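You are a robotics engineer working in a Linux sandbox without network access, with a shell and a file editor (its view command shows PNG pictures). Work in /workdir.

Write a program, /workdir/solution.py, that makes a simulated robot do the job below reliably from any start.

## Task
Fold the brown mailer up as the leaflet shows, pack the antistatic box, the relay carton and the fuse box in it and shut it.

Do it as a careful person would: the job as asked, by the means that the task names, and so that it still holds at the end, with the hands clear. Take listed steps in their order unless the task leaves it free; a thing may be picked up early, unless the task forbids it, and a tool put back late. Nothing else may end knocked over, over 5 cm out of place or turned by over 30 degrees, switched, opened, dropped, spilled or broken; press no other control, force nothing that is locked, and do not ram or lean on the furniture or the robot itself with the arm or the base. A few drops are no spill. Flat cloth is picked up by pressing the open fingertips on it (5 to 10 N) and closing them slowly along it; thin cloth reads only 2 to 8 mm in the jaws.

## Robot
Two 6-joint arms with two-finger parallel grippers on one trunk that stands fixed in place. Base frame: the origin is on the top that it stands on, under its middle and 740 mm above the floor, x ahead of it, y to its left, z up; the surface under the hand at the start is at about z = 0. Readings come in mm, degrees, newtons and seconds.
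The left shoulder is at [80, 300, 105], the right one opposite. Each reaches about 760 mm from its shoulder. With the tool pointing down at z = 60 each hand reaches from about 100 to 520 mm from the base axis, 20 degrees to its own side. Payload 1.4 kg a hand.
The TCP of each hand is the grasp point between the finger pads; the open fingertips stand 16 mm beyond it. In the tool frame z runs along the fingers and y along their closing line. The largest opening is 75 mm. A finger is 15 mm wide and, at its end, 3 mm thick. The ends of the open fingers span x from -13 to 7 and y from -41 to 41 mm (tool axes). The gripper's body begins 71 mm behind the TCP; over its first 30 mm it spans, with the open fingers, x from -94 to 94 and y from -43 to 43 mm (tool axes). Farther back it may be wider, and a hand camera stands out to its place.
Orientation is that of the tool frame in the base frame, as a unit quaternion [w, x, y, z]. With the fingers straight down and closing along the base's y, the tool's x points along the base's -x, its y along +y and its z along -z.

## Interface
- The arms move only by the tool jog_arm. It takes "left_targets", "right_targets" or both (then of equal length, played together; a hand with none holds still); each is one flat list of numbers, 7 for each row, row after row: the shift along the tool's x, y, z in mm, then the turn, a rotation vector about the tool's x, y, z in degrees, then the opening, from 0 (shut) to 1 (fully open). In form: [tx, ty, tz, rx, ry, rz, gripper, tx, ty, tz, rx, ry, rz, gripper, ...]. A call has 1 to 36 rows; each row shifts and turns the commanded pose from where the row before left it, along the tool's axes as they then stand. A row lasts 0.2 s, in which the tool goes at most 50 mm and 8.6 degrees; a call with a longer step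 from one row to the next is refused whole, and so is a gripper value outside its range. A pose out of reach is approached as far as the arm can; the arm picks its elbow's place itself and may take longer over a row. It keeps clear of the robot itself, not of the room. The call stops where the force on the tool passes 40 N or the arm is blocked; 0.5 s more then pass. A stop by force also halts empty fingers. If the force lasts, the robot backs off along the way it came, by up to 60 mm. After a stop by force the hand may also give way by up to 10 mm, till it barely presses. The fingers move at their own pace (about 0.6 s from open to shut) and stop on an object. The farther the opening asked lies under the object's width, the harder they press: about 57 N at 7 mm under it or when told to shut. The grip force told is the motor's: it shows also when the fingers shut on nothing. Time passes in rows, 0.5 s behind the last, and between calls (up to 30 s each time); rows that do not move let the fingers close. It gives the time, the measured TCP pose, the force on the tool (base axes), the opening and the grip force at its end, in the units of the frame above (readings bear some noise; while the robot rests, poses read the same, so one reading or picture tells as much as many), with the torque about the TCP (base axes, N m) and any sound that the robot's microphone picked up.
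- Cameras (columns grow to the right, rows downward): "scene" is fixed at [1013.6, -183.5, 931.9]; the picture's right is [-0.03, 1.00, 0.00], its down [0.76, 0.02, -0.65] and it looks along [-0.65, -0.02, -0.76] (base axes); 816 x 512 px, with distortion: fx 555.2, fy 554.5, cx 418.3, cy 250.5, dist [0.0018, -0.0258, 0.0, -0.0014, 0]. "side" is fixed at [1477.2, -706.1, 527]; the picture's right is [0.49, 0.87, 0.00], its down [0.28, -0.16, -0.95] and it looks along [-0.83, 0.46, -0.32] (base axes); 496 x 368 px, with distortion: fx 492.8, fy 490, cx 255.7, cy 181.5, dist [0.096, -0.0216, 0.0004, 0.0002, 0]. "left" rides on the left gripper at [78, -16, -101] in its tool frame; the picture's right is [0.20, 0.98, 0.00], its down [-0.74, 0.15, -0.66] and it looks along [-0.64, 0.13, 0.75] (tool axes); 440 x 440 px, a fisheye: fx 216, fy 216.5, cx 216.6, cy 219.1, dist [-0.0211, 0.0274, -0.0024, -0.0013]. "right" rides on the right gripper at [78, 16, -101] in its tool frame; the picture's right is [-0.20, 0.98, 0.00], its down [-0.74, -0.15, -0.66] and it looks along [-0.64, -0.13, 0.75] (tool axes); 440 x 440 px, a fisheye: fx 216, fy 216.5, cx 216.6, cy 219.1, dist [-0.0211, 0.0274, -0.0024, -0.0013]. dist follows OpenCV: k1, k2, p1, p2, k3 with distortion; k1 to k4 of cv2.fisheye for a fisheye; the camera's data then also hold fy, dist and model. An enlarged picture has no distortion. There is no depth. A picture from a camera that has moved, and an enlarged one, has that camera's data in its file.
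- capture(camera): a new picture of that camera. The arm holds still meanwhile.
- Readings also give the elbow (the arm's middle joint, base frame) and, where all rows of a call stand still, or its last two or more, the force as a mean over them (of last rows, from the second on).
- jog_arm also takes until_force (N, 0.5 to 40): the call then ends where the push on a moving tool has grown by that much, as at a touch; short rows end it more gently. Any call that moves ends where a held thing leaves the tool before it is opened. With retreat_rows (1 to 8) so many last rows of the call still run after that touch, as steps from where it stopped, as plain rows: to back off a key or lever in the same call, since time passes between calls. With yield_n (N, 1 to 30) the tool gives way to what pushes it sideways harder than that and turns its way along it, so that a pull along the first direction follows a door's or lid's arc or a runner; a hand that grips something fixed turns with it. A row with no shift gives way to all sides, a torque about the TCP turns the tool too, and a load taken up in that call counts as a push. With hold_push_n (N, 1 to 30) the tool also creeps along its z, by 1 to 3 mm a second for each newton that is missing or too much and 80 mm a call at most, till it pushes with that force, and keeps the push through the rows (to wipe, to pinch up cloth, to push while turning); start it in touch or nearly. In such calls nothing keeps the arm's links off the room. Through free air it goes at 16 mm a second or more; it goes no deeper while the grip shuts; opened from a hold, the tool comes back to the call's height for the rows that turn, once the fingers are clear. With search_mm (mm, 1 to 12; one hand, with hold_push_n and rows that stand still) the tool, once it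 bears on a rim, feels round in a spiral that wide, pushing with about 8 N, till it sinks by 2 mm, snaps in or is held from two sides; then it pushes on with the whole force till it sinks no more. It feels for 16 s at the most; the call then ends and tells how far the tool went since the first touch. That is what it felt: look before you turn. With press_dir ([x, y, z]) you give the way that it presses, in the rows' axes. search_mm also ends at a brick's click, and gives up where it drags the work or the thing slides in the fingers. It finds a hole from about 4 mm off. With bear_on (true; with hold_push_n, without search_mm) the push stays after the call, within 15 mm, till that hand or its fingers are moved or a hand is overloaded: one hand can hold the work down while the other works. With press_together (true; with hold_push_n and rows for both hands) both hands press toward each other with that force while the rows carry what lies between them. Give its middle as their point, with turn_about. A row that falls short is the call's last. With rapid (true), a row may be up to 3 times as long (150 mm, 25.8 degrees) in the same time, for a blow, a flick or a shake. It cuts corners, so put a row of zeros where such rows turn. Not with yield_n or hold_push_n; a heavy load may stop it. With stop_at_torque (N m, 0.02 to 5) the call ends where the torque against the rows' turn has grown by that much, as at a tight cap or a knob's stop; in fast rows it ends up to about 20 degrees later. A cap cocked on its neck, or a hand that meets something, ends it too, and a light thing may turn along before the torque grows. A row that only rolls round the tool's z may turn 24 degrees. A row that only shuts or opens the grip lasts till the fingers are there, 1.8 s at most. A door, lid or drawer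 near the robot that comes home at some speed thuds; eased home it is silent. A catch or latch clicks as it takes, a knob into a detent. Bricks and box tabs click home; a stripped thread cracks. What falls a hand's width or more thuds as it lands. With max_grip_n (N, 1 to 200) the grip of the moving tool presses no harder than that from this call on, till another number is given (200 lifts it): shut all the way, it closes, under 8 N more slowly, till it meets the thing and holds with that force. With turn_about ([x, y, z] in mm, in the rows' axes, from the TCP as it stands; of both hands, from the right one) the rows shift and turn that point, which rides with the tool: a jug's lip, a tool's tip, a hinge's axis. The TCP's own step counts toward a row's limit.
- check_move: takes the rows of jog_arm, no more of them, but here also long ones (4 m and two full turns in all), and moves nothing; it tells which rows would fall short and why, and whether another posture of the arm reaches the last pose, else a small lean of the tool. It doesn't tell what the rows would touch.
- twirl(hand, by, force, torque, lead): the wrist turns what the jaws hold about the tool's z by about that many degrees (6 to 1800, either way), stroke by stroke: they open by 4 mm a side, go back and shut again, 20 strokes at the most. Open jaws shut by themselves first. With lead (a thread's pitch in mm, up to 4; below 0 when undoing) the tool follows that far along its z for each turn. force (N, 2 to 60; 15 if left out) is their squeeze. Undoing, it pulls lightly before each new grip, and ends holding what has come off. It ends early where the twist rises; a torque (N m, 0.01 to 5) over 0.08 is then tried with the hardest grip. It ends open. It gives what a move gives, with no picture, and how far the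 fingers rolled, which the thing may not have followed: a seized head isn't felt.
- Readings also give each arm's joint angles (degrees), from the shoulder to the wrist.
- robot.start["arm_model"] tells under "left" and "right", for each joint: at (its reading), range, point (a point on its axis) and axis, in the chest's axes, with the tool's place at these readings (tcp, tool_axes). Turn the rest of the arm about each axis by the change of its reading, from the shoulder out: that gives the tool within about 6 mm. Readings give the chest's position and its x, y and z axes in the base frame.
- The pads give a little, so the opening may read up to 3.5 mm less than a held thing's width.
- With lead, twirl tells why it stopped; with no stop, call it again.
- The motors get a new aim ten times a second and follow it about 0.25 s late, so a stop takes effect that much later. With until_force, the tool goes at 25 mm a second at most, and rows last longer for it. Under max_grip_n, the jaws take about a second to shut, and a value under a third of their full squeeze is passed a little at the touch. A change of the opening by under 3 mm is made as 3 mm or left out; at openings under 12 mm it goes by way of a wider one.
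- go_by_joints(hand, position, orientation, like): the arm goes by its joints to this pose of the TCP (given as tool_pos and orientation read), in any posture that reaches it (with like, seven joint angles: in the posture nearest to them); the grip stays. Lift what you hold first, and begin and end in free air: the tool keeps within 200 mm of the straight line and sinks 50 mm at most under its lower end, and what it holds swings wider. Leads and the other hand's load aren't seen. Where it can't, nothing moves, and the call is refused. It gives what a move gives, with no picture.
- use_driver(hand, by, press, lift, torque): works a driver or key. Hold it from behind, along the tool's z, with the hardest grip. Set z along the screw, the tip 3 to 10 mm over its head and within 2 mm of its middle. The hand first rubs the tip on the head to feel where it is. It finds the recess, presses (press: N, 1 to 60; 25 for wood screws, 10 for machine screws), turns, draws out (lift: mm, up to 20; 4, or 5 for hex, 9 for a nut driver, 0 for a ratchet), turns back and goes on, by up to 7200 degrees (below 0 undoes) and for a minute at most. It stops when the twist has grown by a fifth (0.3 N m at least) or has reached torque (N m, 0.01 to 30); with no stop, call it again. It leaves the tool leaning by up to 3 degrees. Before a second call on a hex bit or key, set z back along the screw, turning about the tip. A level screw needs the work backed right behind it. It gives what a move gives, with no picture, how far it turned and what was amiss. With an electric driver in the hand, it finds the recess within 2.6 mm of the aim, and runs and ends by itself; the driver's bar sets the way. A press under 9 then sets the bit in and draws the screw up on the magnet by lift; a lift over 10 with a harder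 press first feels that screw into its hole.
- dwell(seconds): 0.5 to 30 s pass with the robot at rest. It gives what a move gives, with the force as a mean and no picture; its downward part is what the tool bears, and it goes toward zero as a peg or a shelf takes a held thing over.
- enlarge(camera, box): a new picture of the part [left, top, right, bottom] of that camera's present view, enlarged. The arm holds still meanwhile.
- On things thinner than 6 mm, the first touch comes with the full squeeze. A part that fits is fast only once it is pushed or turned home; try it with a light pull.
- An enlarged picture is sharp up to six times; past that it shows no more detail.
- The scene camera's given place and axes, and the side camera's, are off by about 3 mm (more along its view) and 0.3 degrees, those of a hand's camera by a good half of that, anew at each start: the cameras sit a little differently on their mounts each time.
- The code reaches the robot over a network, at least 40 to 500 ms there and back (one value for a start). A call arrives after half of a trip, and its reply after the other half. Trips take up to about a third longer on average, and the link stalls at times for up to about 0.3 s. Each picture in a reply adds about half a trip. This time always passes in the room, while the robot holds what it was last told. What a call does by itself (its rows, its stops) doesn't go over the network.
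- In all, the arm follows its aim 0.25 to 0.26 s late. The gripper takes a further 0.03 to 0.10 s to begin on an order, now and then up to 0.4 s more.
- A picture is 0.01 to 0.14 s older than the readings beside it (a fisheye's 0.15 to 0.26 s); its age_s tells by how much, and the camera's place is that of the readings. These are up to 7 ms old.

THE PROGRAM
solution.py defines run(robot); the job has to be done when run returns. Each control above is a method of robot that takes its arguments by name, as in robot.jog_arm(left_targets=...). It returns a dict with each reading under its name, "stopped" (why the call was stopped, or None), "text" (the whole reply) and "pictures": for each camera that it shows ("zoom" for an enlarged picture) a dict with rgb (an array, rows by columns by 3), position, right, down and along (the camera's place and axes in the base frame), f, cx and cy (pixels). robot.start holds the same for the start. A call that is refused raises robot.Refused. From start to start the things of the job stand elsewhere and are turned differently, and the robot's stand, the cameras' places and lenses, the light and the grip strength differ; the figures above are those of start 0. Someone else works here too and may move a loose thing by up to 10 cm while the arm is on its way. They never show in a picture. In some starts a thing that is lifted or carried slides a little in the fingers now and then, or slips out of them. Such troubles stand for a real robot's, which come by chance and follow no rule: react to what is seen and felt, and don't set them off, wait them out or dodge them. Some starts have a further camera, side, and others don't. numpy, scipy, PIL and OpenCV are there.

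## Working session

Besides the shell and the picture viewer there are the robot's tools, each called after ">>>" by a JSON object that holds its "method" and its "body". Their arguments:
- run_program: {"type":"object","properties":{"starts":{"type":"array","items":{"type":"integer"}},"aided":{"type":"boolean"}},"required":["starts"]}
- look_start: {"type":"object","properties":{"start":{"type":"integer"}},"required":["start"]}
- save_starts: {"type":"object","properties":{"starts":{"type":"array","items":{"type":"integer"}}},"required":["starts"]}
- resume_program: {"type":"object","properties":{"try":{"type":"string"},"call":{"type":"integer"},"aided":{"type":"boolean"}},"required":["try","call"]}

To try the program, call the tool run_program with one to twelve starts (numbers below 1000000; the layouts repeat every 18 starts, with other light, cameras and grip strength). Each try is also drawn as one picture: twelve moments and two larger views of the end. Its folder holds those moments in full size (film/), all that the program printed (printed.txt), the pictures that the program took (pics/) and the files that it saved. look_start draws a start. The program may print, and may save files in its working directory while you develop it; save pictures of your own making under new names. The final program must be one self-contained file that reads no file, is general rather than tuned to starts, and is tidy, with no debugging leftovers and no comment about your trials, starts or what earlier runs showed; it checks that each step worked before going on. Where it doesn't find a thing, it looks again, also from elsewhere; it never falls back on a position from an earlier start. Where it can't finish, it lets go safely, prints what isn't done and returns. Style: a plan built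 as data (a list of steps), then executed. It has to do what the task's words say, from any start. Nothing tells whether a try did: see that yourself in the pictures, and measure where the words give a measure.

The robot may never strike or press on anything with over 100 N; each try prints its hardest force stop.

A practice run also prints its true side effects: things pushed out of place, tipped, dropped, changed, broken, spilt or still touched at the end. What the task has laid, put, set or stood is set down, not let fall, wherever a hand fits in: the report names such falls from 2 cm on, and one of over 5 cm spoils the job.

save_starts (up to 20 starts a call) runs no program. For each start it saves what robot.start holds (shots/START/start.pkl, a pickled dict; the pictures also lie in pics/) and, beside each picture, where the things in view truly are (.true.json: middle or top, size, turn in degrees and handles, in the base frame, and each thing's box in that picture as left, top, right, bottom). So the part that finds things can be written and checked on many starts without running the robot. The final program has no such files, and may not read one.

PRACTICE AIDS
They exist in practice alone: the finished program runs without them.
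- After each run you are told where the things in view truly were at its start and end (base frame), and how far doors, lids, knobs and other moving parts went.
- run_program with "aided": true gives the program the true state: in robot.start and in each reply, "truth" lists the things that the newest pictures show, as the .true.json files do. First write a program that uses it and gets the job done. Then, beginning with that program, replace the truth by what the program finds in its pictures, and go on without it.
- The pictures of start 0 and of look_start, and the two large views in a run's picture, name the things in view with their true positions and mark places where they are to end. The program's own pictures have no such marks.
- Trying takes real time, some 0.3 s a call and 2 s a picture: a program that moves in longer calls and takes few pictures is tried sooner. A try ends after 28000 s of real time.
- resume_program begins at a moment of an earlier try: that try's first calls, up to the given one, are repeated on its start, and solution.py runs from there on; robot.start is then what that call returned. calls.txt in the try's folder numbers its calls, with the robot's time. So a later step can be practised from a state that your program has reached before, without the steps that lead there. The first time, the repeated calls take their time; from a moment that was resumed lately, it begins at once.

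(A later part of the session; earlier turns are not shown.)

```bash
cd /workdir; ls; wc -l src/*.py dev/*.py; cat src/core.py
```

```text
dev
out
pics
runs
shots
solution.py
src
start0
   282 src/core.py
   264 src/fold.py
    75 src/hand.py
   423 src/job.py
    85 src/plan.py
    88 src/shape.py
   281 src/sight.py
    16 dev/cal1.py
    28 dev/cal2.py
    32 dev/cam.py
   222 dev/core.py
    12 dev/dp.py
    43 dev/dry.py
     9 dev/ed.py
    47 dev/flat.py
    22 dev/geo0.py
    10 dev/gt.py
    28 dev/id1.py
    36 dev/kin.py
    85 dev/lab.py
   128 dev/model.py
    14 dev/montage.py
    57 dev/ops.py
   123 dev/rig.py
    27 dev/s1.py
    20 dev/s2.py
    29 dev/s3.py
    70 dev/sim.py
   130 dev/steps.py
     9 dev/t1.py
    14 dev/t2.py
     8 dev/t3.py
    20 dev/t4.py
    15 dev/t5.py
    27 dev/t6.py
    10 dev/t7.py
    10 dev/t8.py
    19 dev/t9.py
    98 dev/tap.py
  2916 total
from functools import partial
import numpy as np, cv2
from scipy.spatial.transform import Rotation
from scipy.optimize import least_squares
from scipy.ndimage import gaussian_filter1d

HANDS = ("left", "right")
UP = np.array([0.0, 0.0, 1.0])
TIP = np.array([1.5, 0.0, 16.0])             # end of the shut fingers, tool axes
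JOINTS = [0, 1, 3, 4, 5, 6]                  # the readings that belong to real joints
STIFFNESS = np.array([80, 80, 80, 10, 10, 10.0])       # N m / rad
STICTION = np.array([0.16, 0.17, 0.25, 0.24, 0.22, 0.18])   # degrees that a joint trails
MARGIN = np.array([[2, 56, 2, 2, 9, 2.0], [2, 2, 2, 2, 9, 2.0]])     # degrees kept from the joints' ends
TRUNK = [(0 * UP, 70 * UP, 55), (0 * UP, 700 * UP, 25)]


def sin(a): return np.sin(np.radians(a))
def cos(a): return np.cos(np.radians(a))
def unit(v): return np.asarray(v, float) / np.linalg.norm(v)
def wrap(a): return (a + 180) % 360 - 180
def rot(v): return cv2.Rodrigues(np.radians(np.asarray(v, float)))[0]
def rotvec(R): return np.degrees(Rotation.from_matrix(R).as_rotvec())
def apply(T, P): return np.asarray(P, float) @ T[:3, :3].T + T[:3, 3]
def inv(T): return pose(-T[:3, :3].T @ T[:3, 3], T[:3, :3].T)
def place(x, y, yaw): return pose((x, y, 0), rot([0, 0, yaw]))
def bearing(v): return np.degrees(np.arctan2(v[1], v[0]))
def heading(T): return bearing(T[:3, 0])


def pose(p=(0, 0, 0), R=None):
    T = np.eye(4)
    T[:3, 3] = p
    if R is not None:
        T[:3, :3] = R
    return T


def blend(A, B, s):
    turn = rotvec(A[:3, :3].T @ B[:3, :3])
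    return pose(A[:3, 3] + s * (B[:3, 3] - A[:3, 3]), A[:3, :3] @ rot(s * turn))


def axes(z, x):
    z = unit(z)
    x = unit(np.asarray(x, float) - np.dot(x, z) * z)
    return np.c_[x, np.cross(z, x), z]


def lean(toward, tilt, camera):
    """Tool axes: fingers down, camera at azimuth `camera`, then the wrist tilted to azimuth `toward`."""
    return rot(np.array([-sin(toward), cos(toward), 0]) * tilt) @ axes(-UP, (cos(camera), sin(camera), 0))


def at(p, R, tip=TIP):
    """The tool pose with axes R that puts the tool's point `tip` at p."""
    return pose(np.asarray(p, float) - R @ tip, R)


def to_segment(points, a, b):
    """Distances of points from the segment a-b."""
    share = np.clip((points - a) @ (b - a) / ((b - a) @ (b - a) + 1e-9), 0, 1)
    return np.linalg.norm(points - a - share[..., None] * (b - a), axis=-1)


class Failed(Exception):
    """A step did not work."""


class Way:
    """A point of a path: true tool pose, opening (mm), and a force to be put on the point `tip`."""

    def __init__(self, T=None, grip=None, force=None, tip=TIP, straight=True):
        self.T, self.grip, self.force, self.tip, self.straight = T, grip, force, tip, straight


class Arm:
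    def __init__(self, name, model, reading):
        self.name = name
        self.zero = np.array(model["at"])[JOINTS]
        self.limits = np.array(model["range"], float)[JOINTS]
        self.points = np.array(model["point"])[JOINTS] + [0, 0, 105]
        self.axes = np.array([unit(a) for a in np.array(model["axis"])[JOINTS]])
        u, _, v = np.linalg.svd(np.array(model["tool_axes"]).T)
        self.tool = pose(np.array(model["tcp"]) + [0, 0, 105], u @ v)
        self.offset = np.zeros(6)            # true joint angles less the readings
        self.trim = np.zeros(6)
        self.read(reading)
        self.grip, self.way = min(75.0, self.opening), Way()
        self.restart()

    def read(self, r):
        w, x, y, z = r[self.name + "_orientation"]
        self.measured = pose(r[self.name + "_tool_pos"], Rotation.from_quat([x, y, z, w]).as_matrix())
        self.q = np.array(r[self.name + "_joint angles"])[JOINTS]
        self.opening = r[self.name + "_opening"]
        self.squeeze = r[self.name + "_finger_force"]

    def restart(self):
        """The robot has dropped its aim and goes on from where it stands."""
        self.command = self.measured
        self.goal, self.bend, self.drag = self.q + self.offset, np.zeros(6), np.zeros(6)
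        self.trim = np.zeros(6)

    def chain(self, q):
        R, t, points, turn_axes = np.eye(3), np.zeros(3), [], []
        for p, a, angle in zip(self.points, self.axes, q - self.zero):
            points.append(R @ p + t)
            turn_axes.append(R @ a)
            Q = rot(a * angle)
            t, R = t + R @ (p - Q @ p), R @ Q
        return pose(t, R) @ self.tool, np.array(points), np.array(turn_axes)

    def fk(self, q):
        return self.chain(q)[0]

    def ik(self, T, q=None, tip=TIP):
        """True joint angles for pose T; at a joint's end the tip's place goes before the tool's turn."""
        low, high = self.limits[:, 0] + self.offset + MARGIN[0], self.limits[:, 1] + self.offset - MARGIN[1]
        q = np.clip(self.goal if q is None else q, low, high)
        for _ in range(60):
            F, P, A = self.chain(q)
            x = apply(F, tip)
            error = np.r_[apply(T, tip) - x, 40 * np.radians(rotvec(T[:3, :3] @ F[:3, :3].T))]
            J = np.vstack([np.cross(A, x - P).T, 40 * A.T])
            for _ in range(2):
                step = np.degrees(np.linalg.solve(J.T @ J + 4 * np.eye(6), J.T @ error))
                held = ((q <= low) & (step < 0)) | ((q >= high) & (step > 0))
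                if not held.any():
                    break
                J[:, held] = 0
            q = np.clip(q + step * min(1, 20 / (np.abs(step).max() + 1e-9)), low, high)
            if np.abs(step).max() < 0.005:
                break
        return q

    def links(self, q):
        """The arm as capsules (end, end, radius): foot, upper arm, then forearm, wrist and gripper."""
        T, P, A = self.chain(q)
        side = 18 if self.name == "right" else -18
        gripper = [((-44, 0, -95), (-44, 0, -150), 33), ((-78, -48, -78), (-78, 48, -78), 20), ((-10, -48, -78), (-10, 48, -78), 20),
                   ((86, side, -110), (-15, 0, -135), 18), ((86, side, -102), (86, side, -116), 22)]
        return [(P[0] * (1, 1, 0), P[0] * (1, 1, 0) + 110 * UP, 52), (P[1], P[2], 36), (P[2], P[3], 42),
                (P[4] - 55 * A[4], P[4] + 35 * A[4], 36)] + [(apply(T, a), apply(T, b), r) for a, b, r in gripper]

    def clearance(self, q):
        """How far (mm) wrist and gripper keep from the arm's own foot and upper arm and from the trunk."""
        links = self.links(q)
        points = np.array([(a, (a + b) / 2, b) for a, b, _ in links[3:]])
        radii = np.array([[r] for _, _, r in links[3:]])
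        return min((to_segment(points, a, b) - radii - r).min() for a, b, r in links[:2] + TRUNK)

    def miss(self, q, T):
        """How far joint angles q leave the tool from pose T, in millimetres and degrees together."""
        D = inv(T) @ self.fk(q)
        return np.linalg.norm(apply(D, TIP) - TIP) + np.linalg.norm(rotvec(D[:3, :3]))

    def posture(self, T, tip=TIP):
        """Joint angles for pose T, found without regard to where the arm is."""
        turn, sense = bearing(T[:3, 3] - self.points[0]), self.axes[0, 2]
        camera = T[:3, 0] - T[2, 0] * (T[:3, 2] - UP) / (T[2, 2] - 1 - 1e-6)
        return self.ik(T, np.array([sense * turn, 15, 70, 60, 90, sense * wrap(180 + turn - bearing(camera))]), tip)

    def solve(self, T):
        """Joint angles that reach T clear of the robot itself; None if there are none."""
        q = self.posture(T)
        return q if self.miss(q, T) < 1.5 and self.clearance(q) > 22 else None

    def true(self):
        return self.fk(self.q + self.offset) @ inv(self.fk(self.q)) @ self.measured

    def tip(self, tip=TIP):
        return apply(self.true(), tip)

    def yielding(self, q, force, tip):
        """How far the soft joints give when the point `tip` presses with `force`."""
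        if force is None:
            return np.zeros(6)
        T, P, A = self.chain(q)
        return np.degrees(np.cross(A, apply(T, tip) - P) @ np.asarray(force, float) / 1000 / STIFFNESS)

    def pull(self, gain, limit):
        """Trim the aim by a share of what the joints lag."""
        self.trim = np.clip(self.trim + gain * (self.goal - self.offset - self.q), -limit, limit)

    def leg(self, way):
        """The stretch from the present goal to `way`: a function of 0..1 that gives joint angles and their give."""
        knots, start, end = [self.goal], self.bend, self.bend
        if way.T is not None and way.straight:
            shift, A = pose(way.tip), self.fk(self.goal)
            count = int(max(np.linalg.norm(way.T[:3, 3] - A[:3, 3]) / 25, np.linalg.norm(rotvec(A[:3, :3].T @ way.T[:3, :3])) / 12)) + 1
            for i in range(1, count + 1):
                knots.append(self.ik(blend(A @ shift, way.T @ shift, i / count) @ inv(shift), knots[-1], way.tip))
        elif way.T is not None:
            last = min((self.ik(way.T, tip=way.tip), self.posture(way.T, way.tip)), key=lambda q: self.miss(q, way.T))
            heights = [apply(self.fk(q), TIP)[2] for q in (self.goal, last)]
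            for s in np.linspace(0, 1, 7)[1:]:
                q = self.goal + s * (last - self.goal)
                sag = np.interp(s, (0, 1), heights) - apply(self.fk(q), TIP)[2]
                knots.append(self.ik(pose(sag * UP) @ self.fk(q), q) if sag > 1 else q)
        if way.T is not None or way.force is not None:
            end = self.yielding(knots[-1], way.force, way.tip)
        self.grip = self.grip if way.grip is None else way.grip
        self.way = self.way if way.T is None else way
        places = np.linspace(0, 1, len(knots))
        return lambda s: (np.array([np.interp(s, places, joint) for joint in np.transpose(knots)]), start + s * (end - start))

    def row(self, q, bend):
        """The jog row that takes the aim on to the true joint angles q, allowing for give and friction."""
        self.drag = np.clip(self.drag + 0.5 * (q - self.goal), -STICTION, STICTION)
        self.goal, self.bend = q, bend
        aim = q + bend + self.drag + self.trim - self.offset
        aim = self.fk(np.clip(aim, self.limits[:, 0] + 0.5, self.limits[:, 1] - 0.5))
        step, self.command = inv(self.command) @ aim, aim
        return [*step[:3, 3], *rotvec(step[:3, :3]), self.grip / 75]


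class Rig:
    """Moves the two arms through true poses."""

    def __init__(self, robot):
        self.robot, self.heard = robot, ""
        self.arm = {h: Arm(h, robot.start["arm_model"][h], robot.start) for h in HANDS}

    def move(self, speed=200, turn=36, still=0, squeeze=None, **paths):
        """Lead each named hand along its list of Ways, both in step, then wait `still` rows."""
        stopped = self.play(self.rows(paths, speed, turn, still), squeeze)
        if stopped and "left the tool" in stopped:
            rest = {h: [Way(a.way.T, None, a.way.force, a.way.tip)] for h, a in self.arm.items()}
            stopped = self.play(self.rows(rest, min(speed, 80), turn, still), squeeze)
        if stopped:
            raise Failed("the arm stopped: " + stopped)

    def rows(self, paths, speed, turn, still):
        rows, marks = {h: [] for h in paths}, np.linspace(0, 1, 25)
        for i in range(max(map(len, paths.values()))):
            legs = {h: self.arm[h].leg(path[i] if i < len(path) else Way()) for h, path in paths.items()}
            time = np.full(24, 1e-3)
            for h, leg in legs.items():
                angles = [sum(leg(s)) for s in marks]
                poses = [self.arm[h].fk(q) for q in angles]
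                steps = [inv(A) @ B for A, B in zip(poses, poses[1:])]
                time = np.max([time, [np.linalg.norm(D[:3, 3]) / speed for D in steps],
                               [np.linalg.norm(rotvec(D[:3, :3])) / turn for D in steps],
                               np.abs(np.diff(angles, axis=0)).max(1) / 70], axis=0)
            time = np.r_[0, np.cumsum(time)]
            for s in np.interp(np.linspace(0, time[-1], int(np.ceil(time[-1] / 0.19)) + 1)[1:], time, marks):
                for h, leg in legs.items():
                    rows[h].append(self.arm[h].row(*leg(s)))
        return {h: rows[h] + [[0.0] * 6 + [self.arm[h].grip / 75]] * still for h in rows}

    def play(self, rows, squeeze):
        """Send the rows; returns why the robot stopped, or None."""
        rows = {h: list(r) for h, r in rows.items()}
        while any(rows.values()):
            parts = {h: r[:36] for h, r in rows.items()}
            options = {h + "_targets": [float(x) for row in part for x in row] for h, part in parts.items()}
            if squeeze is not None:
                options["max_grip_n"] = squeeze
            try:
                reply = self.robot.jog_arm(**options)
            except self.robot.Refused as refusal:
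                reply = dict(self.robot.dwell(seconds=0.5), stopped=str(refusal))
            for arm in self.arm.values():
                arm.read(reply)
            self.heard += reply["text"].partition("heard:")[2].partition("\n")[0]
            short = [h for h in HANDS if h + " hand out of reach" in reply["text"]]
            if reply["stopped"] or short:
                for h in HANDS if reply["stopped"] else short:
                    self.arm[h].restart()
                return reply["stopped"] or "out of reach"
            rows = {h: r[36:] for h, r in rows.items()}
        return None

    def settle(self, *hands, within=1.2):
        """In free air: trim the aim until the hands stand where they should."""
        for _ in range(3):
            off = [h for h in hands if np.linalg.norm(self.arm[h].tip() - apply(self.arm[h].fk(self.arm[h].goal), TIP)) > within]
            if not off:
                return
            for h in off:
                self.arm[h].pull(0.8, 1)
            self.move(still=1, **{h: [Way()] for h in off})
```

```bash
cd /workdir; cat src/shape.py src/hand.py
```

```text
from core import *


# ---------------------------------------------------------------- the mailer
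# Its frame: X along the base, +Y toward the lid. A panel is (parent, point on its hinge, way out, outline).

def arc(x, y, radius, first, last, count):
    return [(x + radius * cos(a), y + radius * sin(a)) for a in np.linspace(first, last, count)]


def disc(x, y, radius):
    return np.array(arc(x, y, radius, 0, 330, 12))


def mirrored(points, flip):
    points = np.array(points, float)
    return np.vstack([points, points[::-1] * flip])


PANELS = {
    "base": (None, None, None, mirrored([(108.3, -66.6), (108.3, 66.6)], (-1, 1))),
    "front": ("base", (0, -66.6), (0, -1), mirrored([*arc(0, -134, 11, 60, 0, 2), (105, -134), (105, -66.6)], (-1, 1))),
    "back": ("base", (0, 66.6), (0, 1), mirrored([(105, 66.6), (105, 134.6)], (-1, 1))),
    "lid": ("back", (0, 134.6), (0, 1), mirrored([(97, 134.6), (97, 263.5)], (-1, 1))),
    "tuck": ("lid", (0, 263.5), (0, 1), mirrored([(92.8, 263.5), *arc(70.8, 303.5, 22, 0, 90, 4)], (-1, 1))),
}
for s, k in ((1, "+"), (-1, "-")):
    for name, parent, hinge, outline in (
            ("outer", "base", 108.3, mirrored([(108.3, 68), (176.3, 68)], (1, -1))),
            ("top", "outer" + k, 176.3, mirrored([(176.3, 63.6), (183, 63.6)], (1, -1))),
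            ("inner", "top" + k, 183, mirrored([(183, 63.6), (248, 60)], (1, -1))),
            ("front ear", "front", 105, [(105, -69.5), (105, -132.5), (142, -130), (166, -117), (166, -70)]),
            ("back ear", "back", 105, [(105, 69.5), (105, 132.5), (142, 130), (166, 117), (166, 70)]),
            ("wing", "lid", 97, [(97, 135), (112, 140), (124, 148), (140, 165), (155.4, 190), (155.4, 236), (97, 257)])):
        PANELS[name + k] = (parent, (s * hinge, 0), (s, 0), np.array(outline, float) * (s, 1))

BLANK = mirrored([*arc(0, -134, 11, 90, 0, 4), (105, -134), (105, -132.5), (142, -130), (166, -117), (166, -73),
                  (163, -69.5), (176.3, -68), (176.3, -63.6), (248, -60), (248, -46.5), (250, -45), (250, -25),
                  (248, -23), (248, 23), (250, 25), (250, 45), (248, 46.5), (248, 60), (176.3, 63.6), (176.3, 68),
                  (163, 69.5), (166, 73), (166, 117), (142, 130), (105, 132.5), (105, 134.6), (100, 136), (112, 140),
                  (124, 148), (140, 165), (155.4, 190), (155.4, 236), (97, 257), (97, 263.3), (92.8, 263.3),
                  *arc(70.8, 303.5, 22, 0, 90, 5)], (-1, 1))


def frame(panel, angles):
    """Takes a panel's points on the flat blank to where they are with the creases at `angles`."""
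    parent, hinge, out, _ = PANELS[panel]
    if parent is None:
        return np.eye(4)
    p, R = np.array([*hinge, 1.5]), rot(np.array([out[1], -out[0], 0]) * angles.get(panel, 0))
    return frame(parent, angles) @ pose(p - R @ p, R)


def lifted(points, z=0.0):
    return np.c_[points, np.zeros(len(points)) + z]


def depth(outline, point):
    """How far (mm) a point lies inside an outline; below 0 outside."""
    return cv2.pointPolygonTest(np.asarray(outline, np.float32)[:, :2].copy(), (float(point[0]), float(point[1])), True)


def along(outline, step):
    """Points along an anticlockwise outline, with their outward normals."""
    points, normals = [], []
    for a, b in zip(outline, np.roll(outline, -1, 0)):
        length = np.linalg.norm(b - a)
        if length >= 8:
            t, count = (b - a) / length, max(1, int((length - 3) / step))
            points += [a + (1.5 + (i + 0.5) / count * (length - 3)) * t for i in range(count)]
            normals += [(t[1], -t[0])] * count
    return np.array(points), np.array(normals)


class Item:
    def __init__(self, name, size, tint):
        self.name, self.size, self.tint = name, np.array(size, float), np.array(tint)
        self.corners = np.array([(x, y, z) for z in (0, 1) for x, y in ((.5, .5), (-.5, .5), (-.5, -.5), (.5, -.5))]) * size
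        self.T = None

    def outline(self, T=None):
        return apply(self.T if T is None else T, self.corners[:4])[:, :2]


CARD_TINT = np.array([0.092, -0.073])        # tints are (log red/green, log blue/green), less the table's
ITEMS = {"antistatic box": ((105, 54, 18), (0.30, 0.26)),
         "relay carton": ((70, 45, 18), (-0.50, 0.65)),
         "fuse box": ((56, 36, 17), (0.07, -0.72))}
from sight import *


# ---------------------------------------------------------------- a hand at the mailer

EDGE = np.array([7.0, 0.0, 16.0])            # the corner of the fingertips on the camera's side


def finger(side, opening, x=1.5):
    """The tip of one finger, in tool axes."""
    return np.array([x, side * (opening / 2 + 1.5), 16.0])


def between(x, keys):
    """Interpolate a table {x: values}."""
    return [np.interp(x, list(keys), column) for column in zip(*keys.values())]


class Hand:
    """A hand whose poses are given in the mailer's frame as for the left hand; the right hand mirrors them."""

    def __init__(self, job, name):
        self.job, self.rig, self.name, self.arm = job, job.rig, name, job.rig.arm[name]
        self.sign = 1 if name == "left" else -1
        self.side = "+" if name == "left" else "-"

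    def world(self):
        return self.job.M @ np.diag([self.sign, 1, 1, 1.0])

    def way(self, T, grip=None, force=None, tip=TIP, straight=True):
        flip = np.array([1, self.sign, 1, 1.0])
        return Way(self.world() @ T * flip, grip, None if force is None else self.world()[:3, :3] @ force, tip * flip[:3], straight)

    def to(self, p, R, grip=None, force=None, tip=TIP, straight=True):
        return self.way(at(p, R, tip), grip, force, tip, straight)

    def local(self, T):
        return np.linalg.inv(self.world()) @ T * [1, self.sign, 1, 1.0]

    def tip(self, tip=TIP):
        return apply(self.local(self.arm.true()), tip)

    def go(self, *ways, **options):
        self.rig.move(**{self.name: ways}, **options)

    def reach(self, *ways, within=1.5, **options):
        """Go through free air and come to stand exactly."""
        self.go(*ways, still=1, **options)
        self.rig.settle(self.name, within=within)

    def follow(self, way, gain):
        """Go to `way` against whatever holds the hand back."""
        self.go(way, speed=50, still=1)
        self.arm.pull(gain, 9)

    def grip(self, opening, squeeze=None, rows=4):
        self.go(Way(grip=opening), still=rows, squeeze=squeeze)
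        return self.arm.opening

    def hold(self, p, R, force, opening, tip=TIP):
        """Press the mailer down at p with the fingertips."""
        p = np.array(p, float)
        self.reach(self.to([*p[:2], 115], R, opening, None, tip, False), self.to(p + 10 * UP, R, tip=tip), within=2)
        self.go(self.to(p, R, tip=tip), self.to(p, R, None, -force * UP, tip), speed=70, still=1)

    def lift(self, height=115):
        """Ease off and rise straight up."""
        T = self.arm.true()
        self.arm.trim = np.zeros(6)
        self.go(Way(T), speed=100)
        self.go(Way(pose(max(height - self.arm.tip()[2], 0) * UP) @ T), speed=140)

    def home(self):
        """The pose from which the hand's camera looks at the mailer."""
        return self.to([205, -25, 170], lean(0, 45, 90), 75, straight=False)
```

```bash
cd /workdir; cat src/sight.py
```

```text
from shape import *


# ---------------------------------------------------------------- seeing

class View:
    """A picture, and the place T of the camera that took it."""

    def __init__(self, picture, camera):
        self.lens, self.camera = picture, camera
        self.given = self.T = pose(picture["position"], np.c_[picture["right"], picture["down"], picture["along"]])
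        self.log = np.log(cv2.GaussianBlur(picture["rgb"].astype(np.float32), (0, 0), 0.7) + 4)
        self.tint = self.log[..., [0, 2]] - self.log[..., [1]]
        self.size = np.array(self.log.shape[1::-1])

    def project(self, P, T=None):
        T, lens = self.T if T is None else T, self.lens
        x, y, z = np.moveaxis((np.asarray(P, float) - T[:3, 3]) @ T[:3, :3], -1, 0)
        if lens.get("model") == "fisheye":
            r, k = np.hypot(x, y) + 1e-9, lens["dist"]
            a = np.arctan2(r, z)
            u, v = np.array([x, y]) / r * a * (1 + k[0] * a ** 2 + k[1] * a ** 4 + k[2] * a ** 6 + k[3] * a ** 8)
        else:
            u, v = np.clip(np.array([x, y]) / np.maximum(z, 1e-3), -1.8, 1.8)
            if lens.get("model") == "radial":
                k, r = lens["dist"], u * u + v * v
                g = 1 + k[0] * r + k[1] * r ** 2 + k[4] * r ** 3
                u, v = u * g + 2 * k[2] * u * v + k[3] * (r + 2 * u * u), v * g + k[2] * (r + 2 * v * v) + 2 * k[3] * u * v
        return np.stack([lens["f"] * u + lens["cx"], lens.get("fy", lens["f"]) * v + lens["cy"]], -1)

    def holds(self, pixels, margin=0):
        return ((pixels >= margin) & (pixels <= self.size - 1 - margin)).all(-1)

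    def scale(self, P):
        """Pixels per millimetre at P."""
        return self.lens["f"] / np.linalg.norm(P - self.T[:3, 3], axis=-1)


def sample(image, pixels):
    pixels = np.asarray(pixels, np.float32)
    grid = pixels if pixels.ndim == 3 else pixels[None]
    values = cv2.remap(image, grid[..., 0].copy(), grid[..., 1].copy(), cv2.INTER_LINEAR, borderMode=cv2.BORDER_REPLICATE)
    return values if pixels.ndim == 3 else values[0]


CELL = 4.0                                   # mm per cell of the map of the table top
CORNER = np.array([-400.0, -900.0])
CELLS = lifted(np.mgrid[0:325, 0:450].reshape(2, -1).T * CELL + CORNER).reshape(325, 450, 3)


def cover(outlines):
    """The map's cells that the outlines cover."""
    mask = np.zeros(CELLS.shape[:2], np.uint8)
    for outline in outlines:
        cv2.fillPoly(mask, [np.round((outline[:, :2] - CORNER)[:, ::-1] / CELL * 16).astype(np.int32)], 1, shift=4)
    return mask


def from_above(view, image, z=0):
    pixels = view.project(CELLS + z * UP)
    return sample(image, pixels), view.holds(pixels)


def table_tint(view, M=None):
    """The table's tint in this picture: of two common tints that lie the card's tint apart (on the blank M, if given)."""
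    tint, seen = from_above(view, cv2.blur(view.tint, (3, 3)))
    table = card = np.hypot(CELLS[..., 0] - 250, CELLS[..., 1]) < 550
    if M is not None:
        card = cover([apply(M, lifted(BLANK))]) > 0
        table = ~card & (cv2.dilate(card.astype(np.uint8), np.ones((41, 41))) > 0)
    bins = np.arange(-0.7, 0.5, 0.01)
    table, card = (cv2.GaussianBlur(np.histogram2d(*(tint[seen & where] - d).T, (bins, bins))[0], (0, 0), 1.5)
                   for where, d in ((table, 0), (card, CARD_TINT)))
    return bins[list(np.unravel_index(np.argmax(table * card), table.shape))] + 0.005


def card_and_table(view):
    """Masks of what looks like card and of what looks like table."""
    tint = cv2.blur(view.tint, (3, 3)) - view.table
    to_card, to_table = np.linalg.norm(tint - CARD_TINT, axis=-1), np.linalg.norm(tint, axis=-1)
    return (to_card < np.minimum(to_table, 0.09)), (to_table < np.minimum(to_card, 0.07))


def find_table(views):
    """The corners of the least rectangle round what the views show of the table."""
    mask = 0
    for view in views:
        table, seen = from_above(view, card_and_table(view)[1].astype(np.float32))
        mask = mask | cv2.morphologyEx(((table > 0.5) & seen).astype(np.uint8), cv2.MORPH_OPEN, np.ones((7, 7)))
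    _, labels, stats, _ = cv2.connectedComponentsWithStats(mask)
    large = 1 + np.flatnonzero(stats[1:, cv2.CC_STAT_AREA] > 500)
    cells = CELLS[np.isin(labels, large)][:, :2].astype(np.float32)
    return cv2.boxPoints(cv2.minAreaRect(cells)) if len(cells) else None


def front_part(table, margin):
    """The table less a margin along its rear edges, behind which the room may stand close."""
    corners = np.array(table, float)
    for i in range(4):
        out = unit((table[i] + table[i - 1]) / 2 - table.mean(0))
        corners[[i, i - 1]] -= margin * out * (out[0] < -0.3)
    return corners


def find_blank(views):
    """The pose of the flat blank whose outline best parts card from table, and the share of it that is seen."""
    votes = 0
    for view in views:
        card, table = card_and_table(view)
        vote, seen = from_above(view, card.astype(np.float32) - table)
        votes = votes + vote * seen
    votes, best = np.clip(votes, -1, 1).astype(np.float32), (0, None)
    for yaw in range(0, 360, 3):
        outline = apply(place(0, 0, yaw), lifted(BLANK))[:, 1::-1] / CELL + 95
        inside = cv2.fillPoly(np.zeros((191, 191), np.float32), [np.round(outline * 16).astype(np.int32)], 1, shift=4)
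        scores = cv2.filter2D(votes, -1, 2 * inside - cv2.dilate(inside, np.ones((13, 13))), borderType=cv2.BORDER_CONSTANT)
        cell = np.unravel_index(np.argmax(scores), scores.shape)
        if scores[cell] / inside.sum() > best[0]:
            best = (scores[cell] / inside.sum(), place(*CELLS[cell][:2], yaw))
    return best[1], best[0]


def find_item(view, item, table, z=0, near=None):
    """The pose of an item lying at height z, and the misfit (mm) of its outline; None if it isn't seen."""
    tint = view.tint - view.table
    share = tint @ item.tint / (item.tint @ item.tint)
    stray = np.abs(tint @ [-item.tint[1], item.tint[0]]) / (item.tint @ item.tint)
    mask = ((share > 0.5) & (stray < 0.15 + 0.2 * share)).astype(np.uint8)
    above, seen = from_above(view, mask.astype(np.float32), z + item.size[2])
    allowed = seen * cover([table])
    if near is not None:
        allowed *= np.linalg.norm(CELLS[..., :2] - near[:2], axis=-1) < 160
    radius, ring = np.hypot(*item.size[:2]) / 2, np.zeros((61, 61), np.float32)
    cv2.circle(ring, (30, 30), int(radius / CELL) + 12, -1, -1)
    cv2.circle(ring, (30, 30), int(radius / CELL) + 2, 1, -1)
    scores = cv2.filter2D(above * seen, -1, ring) * cv2.erode(allowed, np.ones((7, 7)))
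    cell = np.unravel_index(np.argmax(scores), scores.shape)
    if scores[cell] * CELL ** 2 < 0.08 * item.size[0] * item.size[1]:
        return None
    centre, reach = CELLS[cell] + z * UP, radius + 25
    around = view.project([centre + (reach * cos(a), reach * sin(a), h) for a in range(0, 360, 30) for h in (0, 18)])
    mask = mask * cv2.fillPoly(np.zeros_like(mask), [cv2.convexHull(np.round(around).astype(np.int32))], 1)
    _, labels, stats, _ = cv2.connectedComponentsWithStats(mask)
    areas = stats[1:, cv2.CC_STAT_AREA]
    pixels = np.argwhere(np.isin(labels, 1 + np.flatnonzero(areas > 0.1 * areas.max())))[:, ::-1]
    ways = np.array([(cos(a), sin(a)) for a in range(0, 360, 10)])
    extent, scale = (pixels @ ways.T).max(0) + 0.3, view.scale(centre)
    posed = lambda x: pose(z * UP) @ place(*x)
    misfit = lambda x: ((view.project(apply(posed(x), item.corners)) @ ways.T).max(0) - extent) / scale
    fit = min((least_squares(misfit, [*centre[:2], yaw], max_nfev=20) for yaw in (0, 45, 90, 135)), key=lambda f: f.cost)
    return posed(fit.x), np.sqrt(np.mean(fit.fun ** 2))


RIM, RIM_NORMALS = along(BLANK, 6)


def match_blank(view, T, reach):
    """Points of the flat blank's rim, as camera T (mailer frame) sees it, with the nearest step from card to table."""
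    faces_camera = ((T[:2, 3] - RIM) * RIM_NORMALS).sum(1) > 0
    points = lifted(RIM, np.where(faces_camera, 0, 3))
    pixels = view.project(points, T)
    side = view.project(points + lifted(RIM_NORMALS[:, ::-1] * (-1, 1)), T) - pixels
    side /= np.linalg.norm(side, axis=1, keepdims=True) + 1e-9
    out = side[:, ::-1] * (1, -1)
    out *= np.sign(((view.project(points + lifted(RIM_NORMALS), T) - pixels) * out).sum(1, keepdims=True))
    steps = np.arange(-reach - 4, reach + 4.1, 0.5)
    lines = pixels[:, None] + steps[:, None] * out[:, None]
    log = np.mean([sample(view.log, lines + k * side[:, None]) for k in (-2, 0, 2)], axis=0)
    tint = log[..., [0, 2]] - log[..., [1]] - view.table
    card = tint @ CARD_TINT / (CARD_TINT @ CARD_TINT)
    slope = lambda a: gaussian_filter1d(a, 2, axis=1, order=1) * 2
    strength = (np.clip(slope(log[..., 1]), -0.05, 0.2) - 0.6 * slope(card))[:, 8:-8]
    strength *= (card[:, 2:-14] > 0.55) & (np.linalg.norm(tint[:, 16:], axis=-1) < 0.09)
    best, each = np.clip(strength.argmax(1), 1, strength.shape[1] - 2), np.arange(len(points))
    before, peak, after = (strength[each, best + k] for k in (-1, 0, 1))
    shift = steps[8 + best] + 0.25 * np.clip((before - after) / (before - 2 * peak + after - 1e-9), -2, 2)
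    good = (peak > 0.06) & (peak >= np.maximum(before, after)) & view.holds(pixels, 6)
    return points[good], (pixels + shift[:, None] * out)[good], out[good]


def nudge(x):
    return pose(x[:3], rot(x[3:]))


def sight_blank(view, M, doubt):
    """The camera's pose in the frame of the flat blank and its covariance, from a guess `doubt` degrees off."""
    card, table = card_and_table(view)
    votes, guess = card.astype(np.float32) - table, inv(M) @ view.T
    inner, outer = lifted(RIM - 7 * RIM_NORMALS), lifted(RIM + 7 * RIM_NORMALS)

    def agreement(T):
        a, b = view.project(inner, T), view.project(outer, T)
        return np.sum(np.maximum(sample(votes, a), 0) * np.maximum(-sample(votes, b), 0) * view.holds(a))

    turns = np.linspace(-doubt, doubt, 13)
    guess = max((guess @ pose(R=rot([a, b, c])) for a in turns for b in turns for c in turns[2:-2:2]), key=agreement)
    x, prior = np.zeros(6), np.array([15, 15, 15, 4, 4, 4])
    for reach in (12, 9, 6, 4, 3, 3):
        points, pixels, out = match_blank(view, guess @ nudge(x), reach)
        if len(points) < 50:
            return None
        misfit = lambda x: np.r_[((view.project(points, guess @ nudge(x)) - pixels) * out).sum(1), x / prior]
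        fit = least_squares(misfit, x, loss="cauchy", f_scale=max(0.6, reach / 5), max_nfev=12)
        x = fit.x
    if np.sum(np.abs(fit.fun[:-6]) < 1) < 50:
        return None
    return guess @ nudge(x), 9 * np.linalg.inv(fit.jac.T @ fit.jac)


class Eyes:
    """The cameras, and what has been learnt of their true places and of the arms' true joint angles."""

    def __init__(self, rig):
        self.rig, self.pictures = rig, rig.robot.start["pictures"]
        self.fixed = [c for c in ("scene", "side") if c in self.pictures]
        self.errors = {c: np.zeros(12 if c in HANDS else 6) for c in (*HANDS, *self.fixed)}
        self.tints, self.sightings, self.blanks = {c: [] for c in self.errors}, [], []

    def true_place(self, view, error):
        if view.camera in HANDS:
            arm, (q, tool) = self.rig.arm[view.camera], view.posture
            return arm.fk(q + error[6:]) @ inv(arm.fk(q)) @ view.given @ nudge(error[:6])
        p = self.pictures[view.camera]
        given = pose(p["position"], np.c_[p["right"], p["down"], p["along"]])
        return given @ nudge(error) @ inv(given) @ view.given

    def view(self, camera, picture):
        view = View(picture, camera)
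        if camera in HANDS:
            view.posture = (self.rig.arm[camera].q, self.rig.arm[camera].measured)
        view.T = self.true_place(view, self.errors[camera])
        view.table = np.median(self.tints[camera], axis=0) if self.tints[camera] else table_tint(view)
        return view

    def capture(self, camera):
        return self.view(camera, self.rig.robot.capture(camera=camera)["pictures"][camera])

    def enlarge(self, camera, points):
        """An enlarged view of a fixed camera that takes in the given points; None if it doesn't see them."""
        whole = self.view(camera, self.pictures[camera])
        pixels = whole.project(points)
        low, high = np.maximum(pixels.min(0) - 6, 0), np.minimum(pixels.max(0) + 6, whole.size)
        if (high - low).min() < 24:
            return None
        reply = self.rig.robot.enlarge(camera=camera, box=[int(v) for v in (*low, *high)])
        return self.view(camera, reply["pictures"]["zoom"])

    def calibrate(self, views, M):
        """Fit cameras, joint offsets and the blank's pose to these views of it and to the earlier ones."""
        self.blanks.append([*M[:2, 3], heading(M)])
        for view in views:
            view.table = table_tint(view, M)
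            sighting = sight_blank(view, M, 2 if view.camera in self.fixed else 8)
            if sighting:
                self.tints[view.camera].append(view.table)
                slack = np.diag([0.7, 0.7, 0.7, 0.2, 0.2, 0.2]) * (view.camera in HANDS)
                weights = np.linalg.cholesky(np.linalg.inv(sighting[1] + slack ** 2)).T
                self.sightings.append((view, len(self.blanks) - 1, sighting[0], weights))
        spread = np.concatenate([[1.5] * 3 + [0.2] * 3 + [0.8, 0.8, 0.8, 2.5, 2.5, 3] if c in HANDS else [3, 3, 8, 0.3, 0.3, 0.3]
                                 for c in self.errors])
        cuts = np.cumsum([len(e) for e in self.errors.values()])

        def misfit(x):
            *errors, blanks = np.split(x, cuts)
            errors, rows = dict(zip(self.errors, errors)), [x[:len(spread)] / spread]
            for view, blank, T, weights in self.sightings:
                D = inv(place(*blanks[3 * blank:3 * blank + 3]) @ T) @ self.true_place(view, errors[view.camera])
                rows.append(weights @ np.r_[D[:3, 3], rotvec(D[:3, :3])])
            return np.concatenate(rows)

        fit = least_squares(misfit, np.concatenate([*self.errors.values(), *self.blanks]), loss="soft_l1", f_scale=2, max_nfev=25)
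        *errors, blanks = np.split(fit.x, cuts)
        self.errors, self.blanks = dict(zip(self.errors, errors)), list(blanks.reshape(-1, 3))
        self.misfit = fit.fun[len(spread):].reshape(-1, 6)
        for h in HANDS:
            arm = self.rig.arm[h]
            arm.goal, arm.offset = arm.goal - arm.offset + self.errors[h][6:], self.errors[h][6:]
        for view in views:
            view.T = self.true_place(view, self.errors[view.camera])
            view.table = np.median(self.tints[view.camera] or [view.table], axis=0)
        return place(*self.blanks[-1])
```

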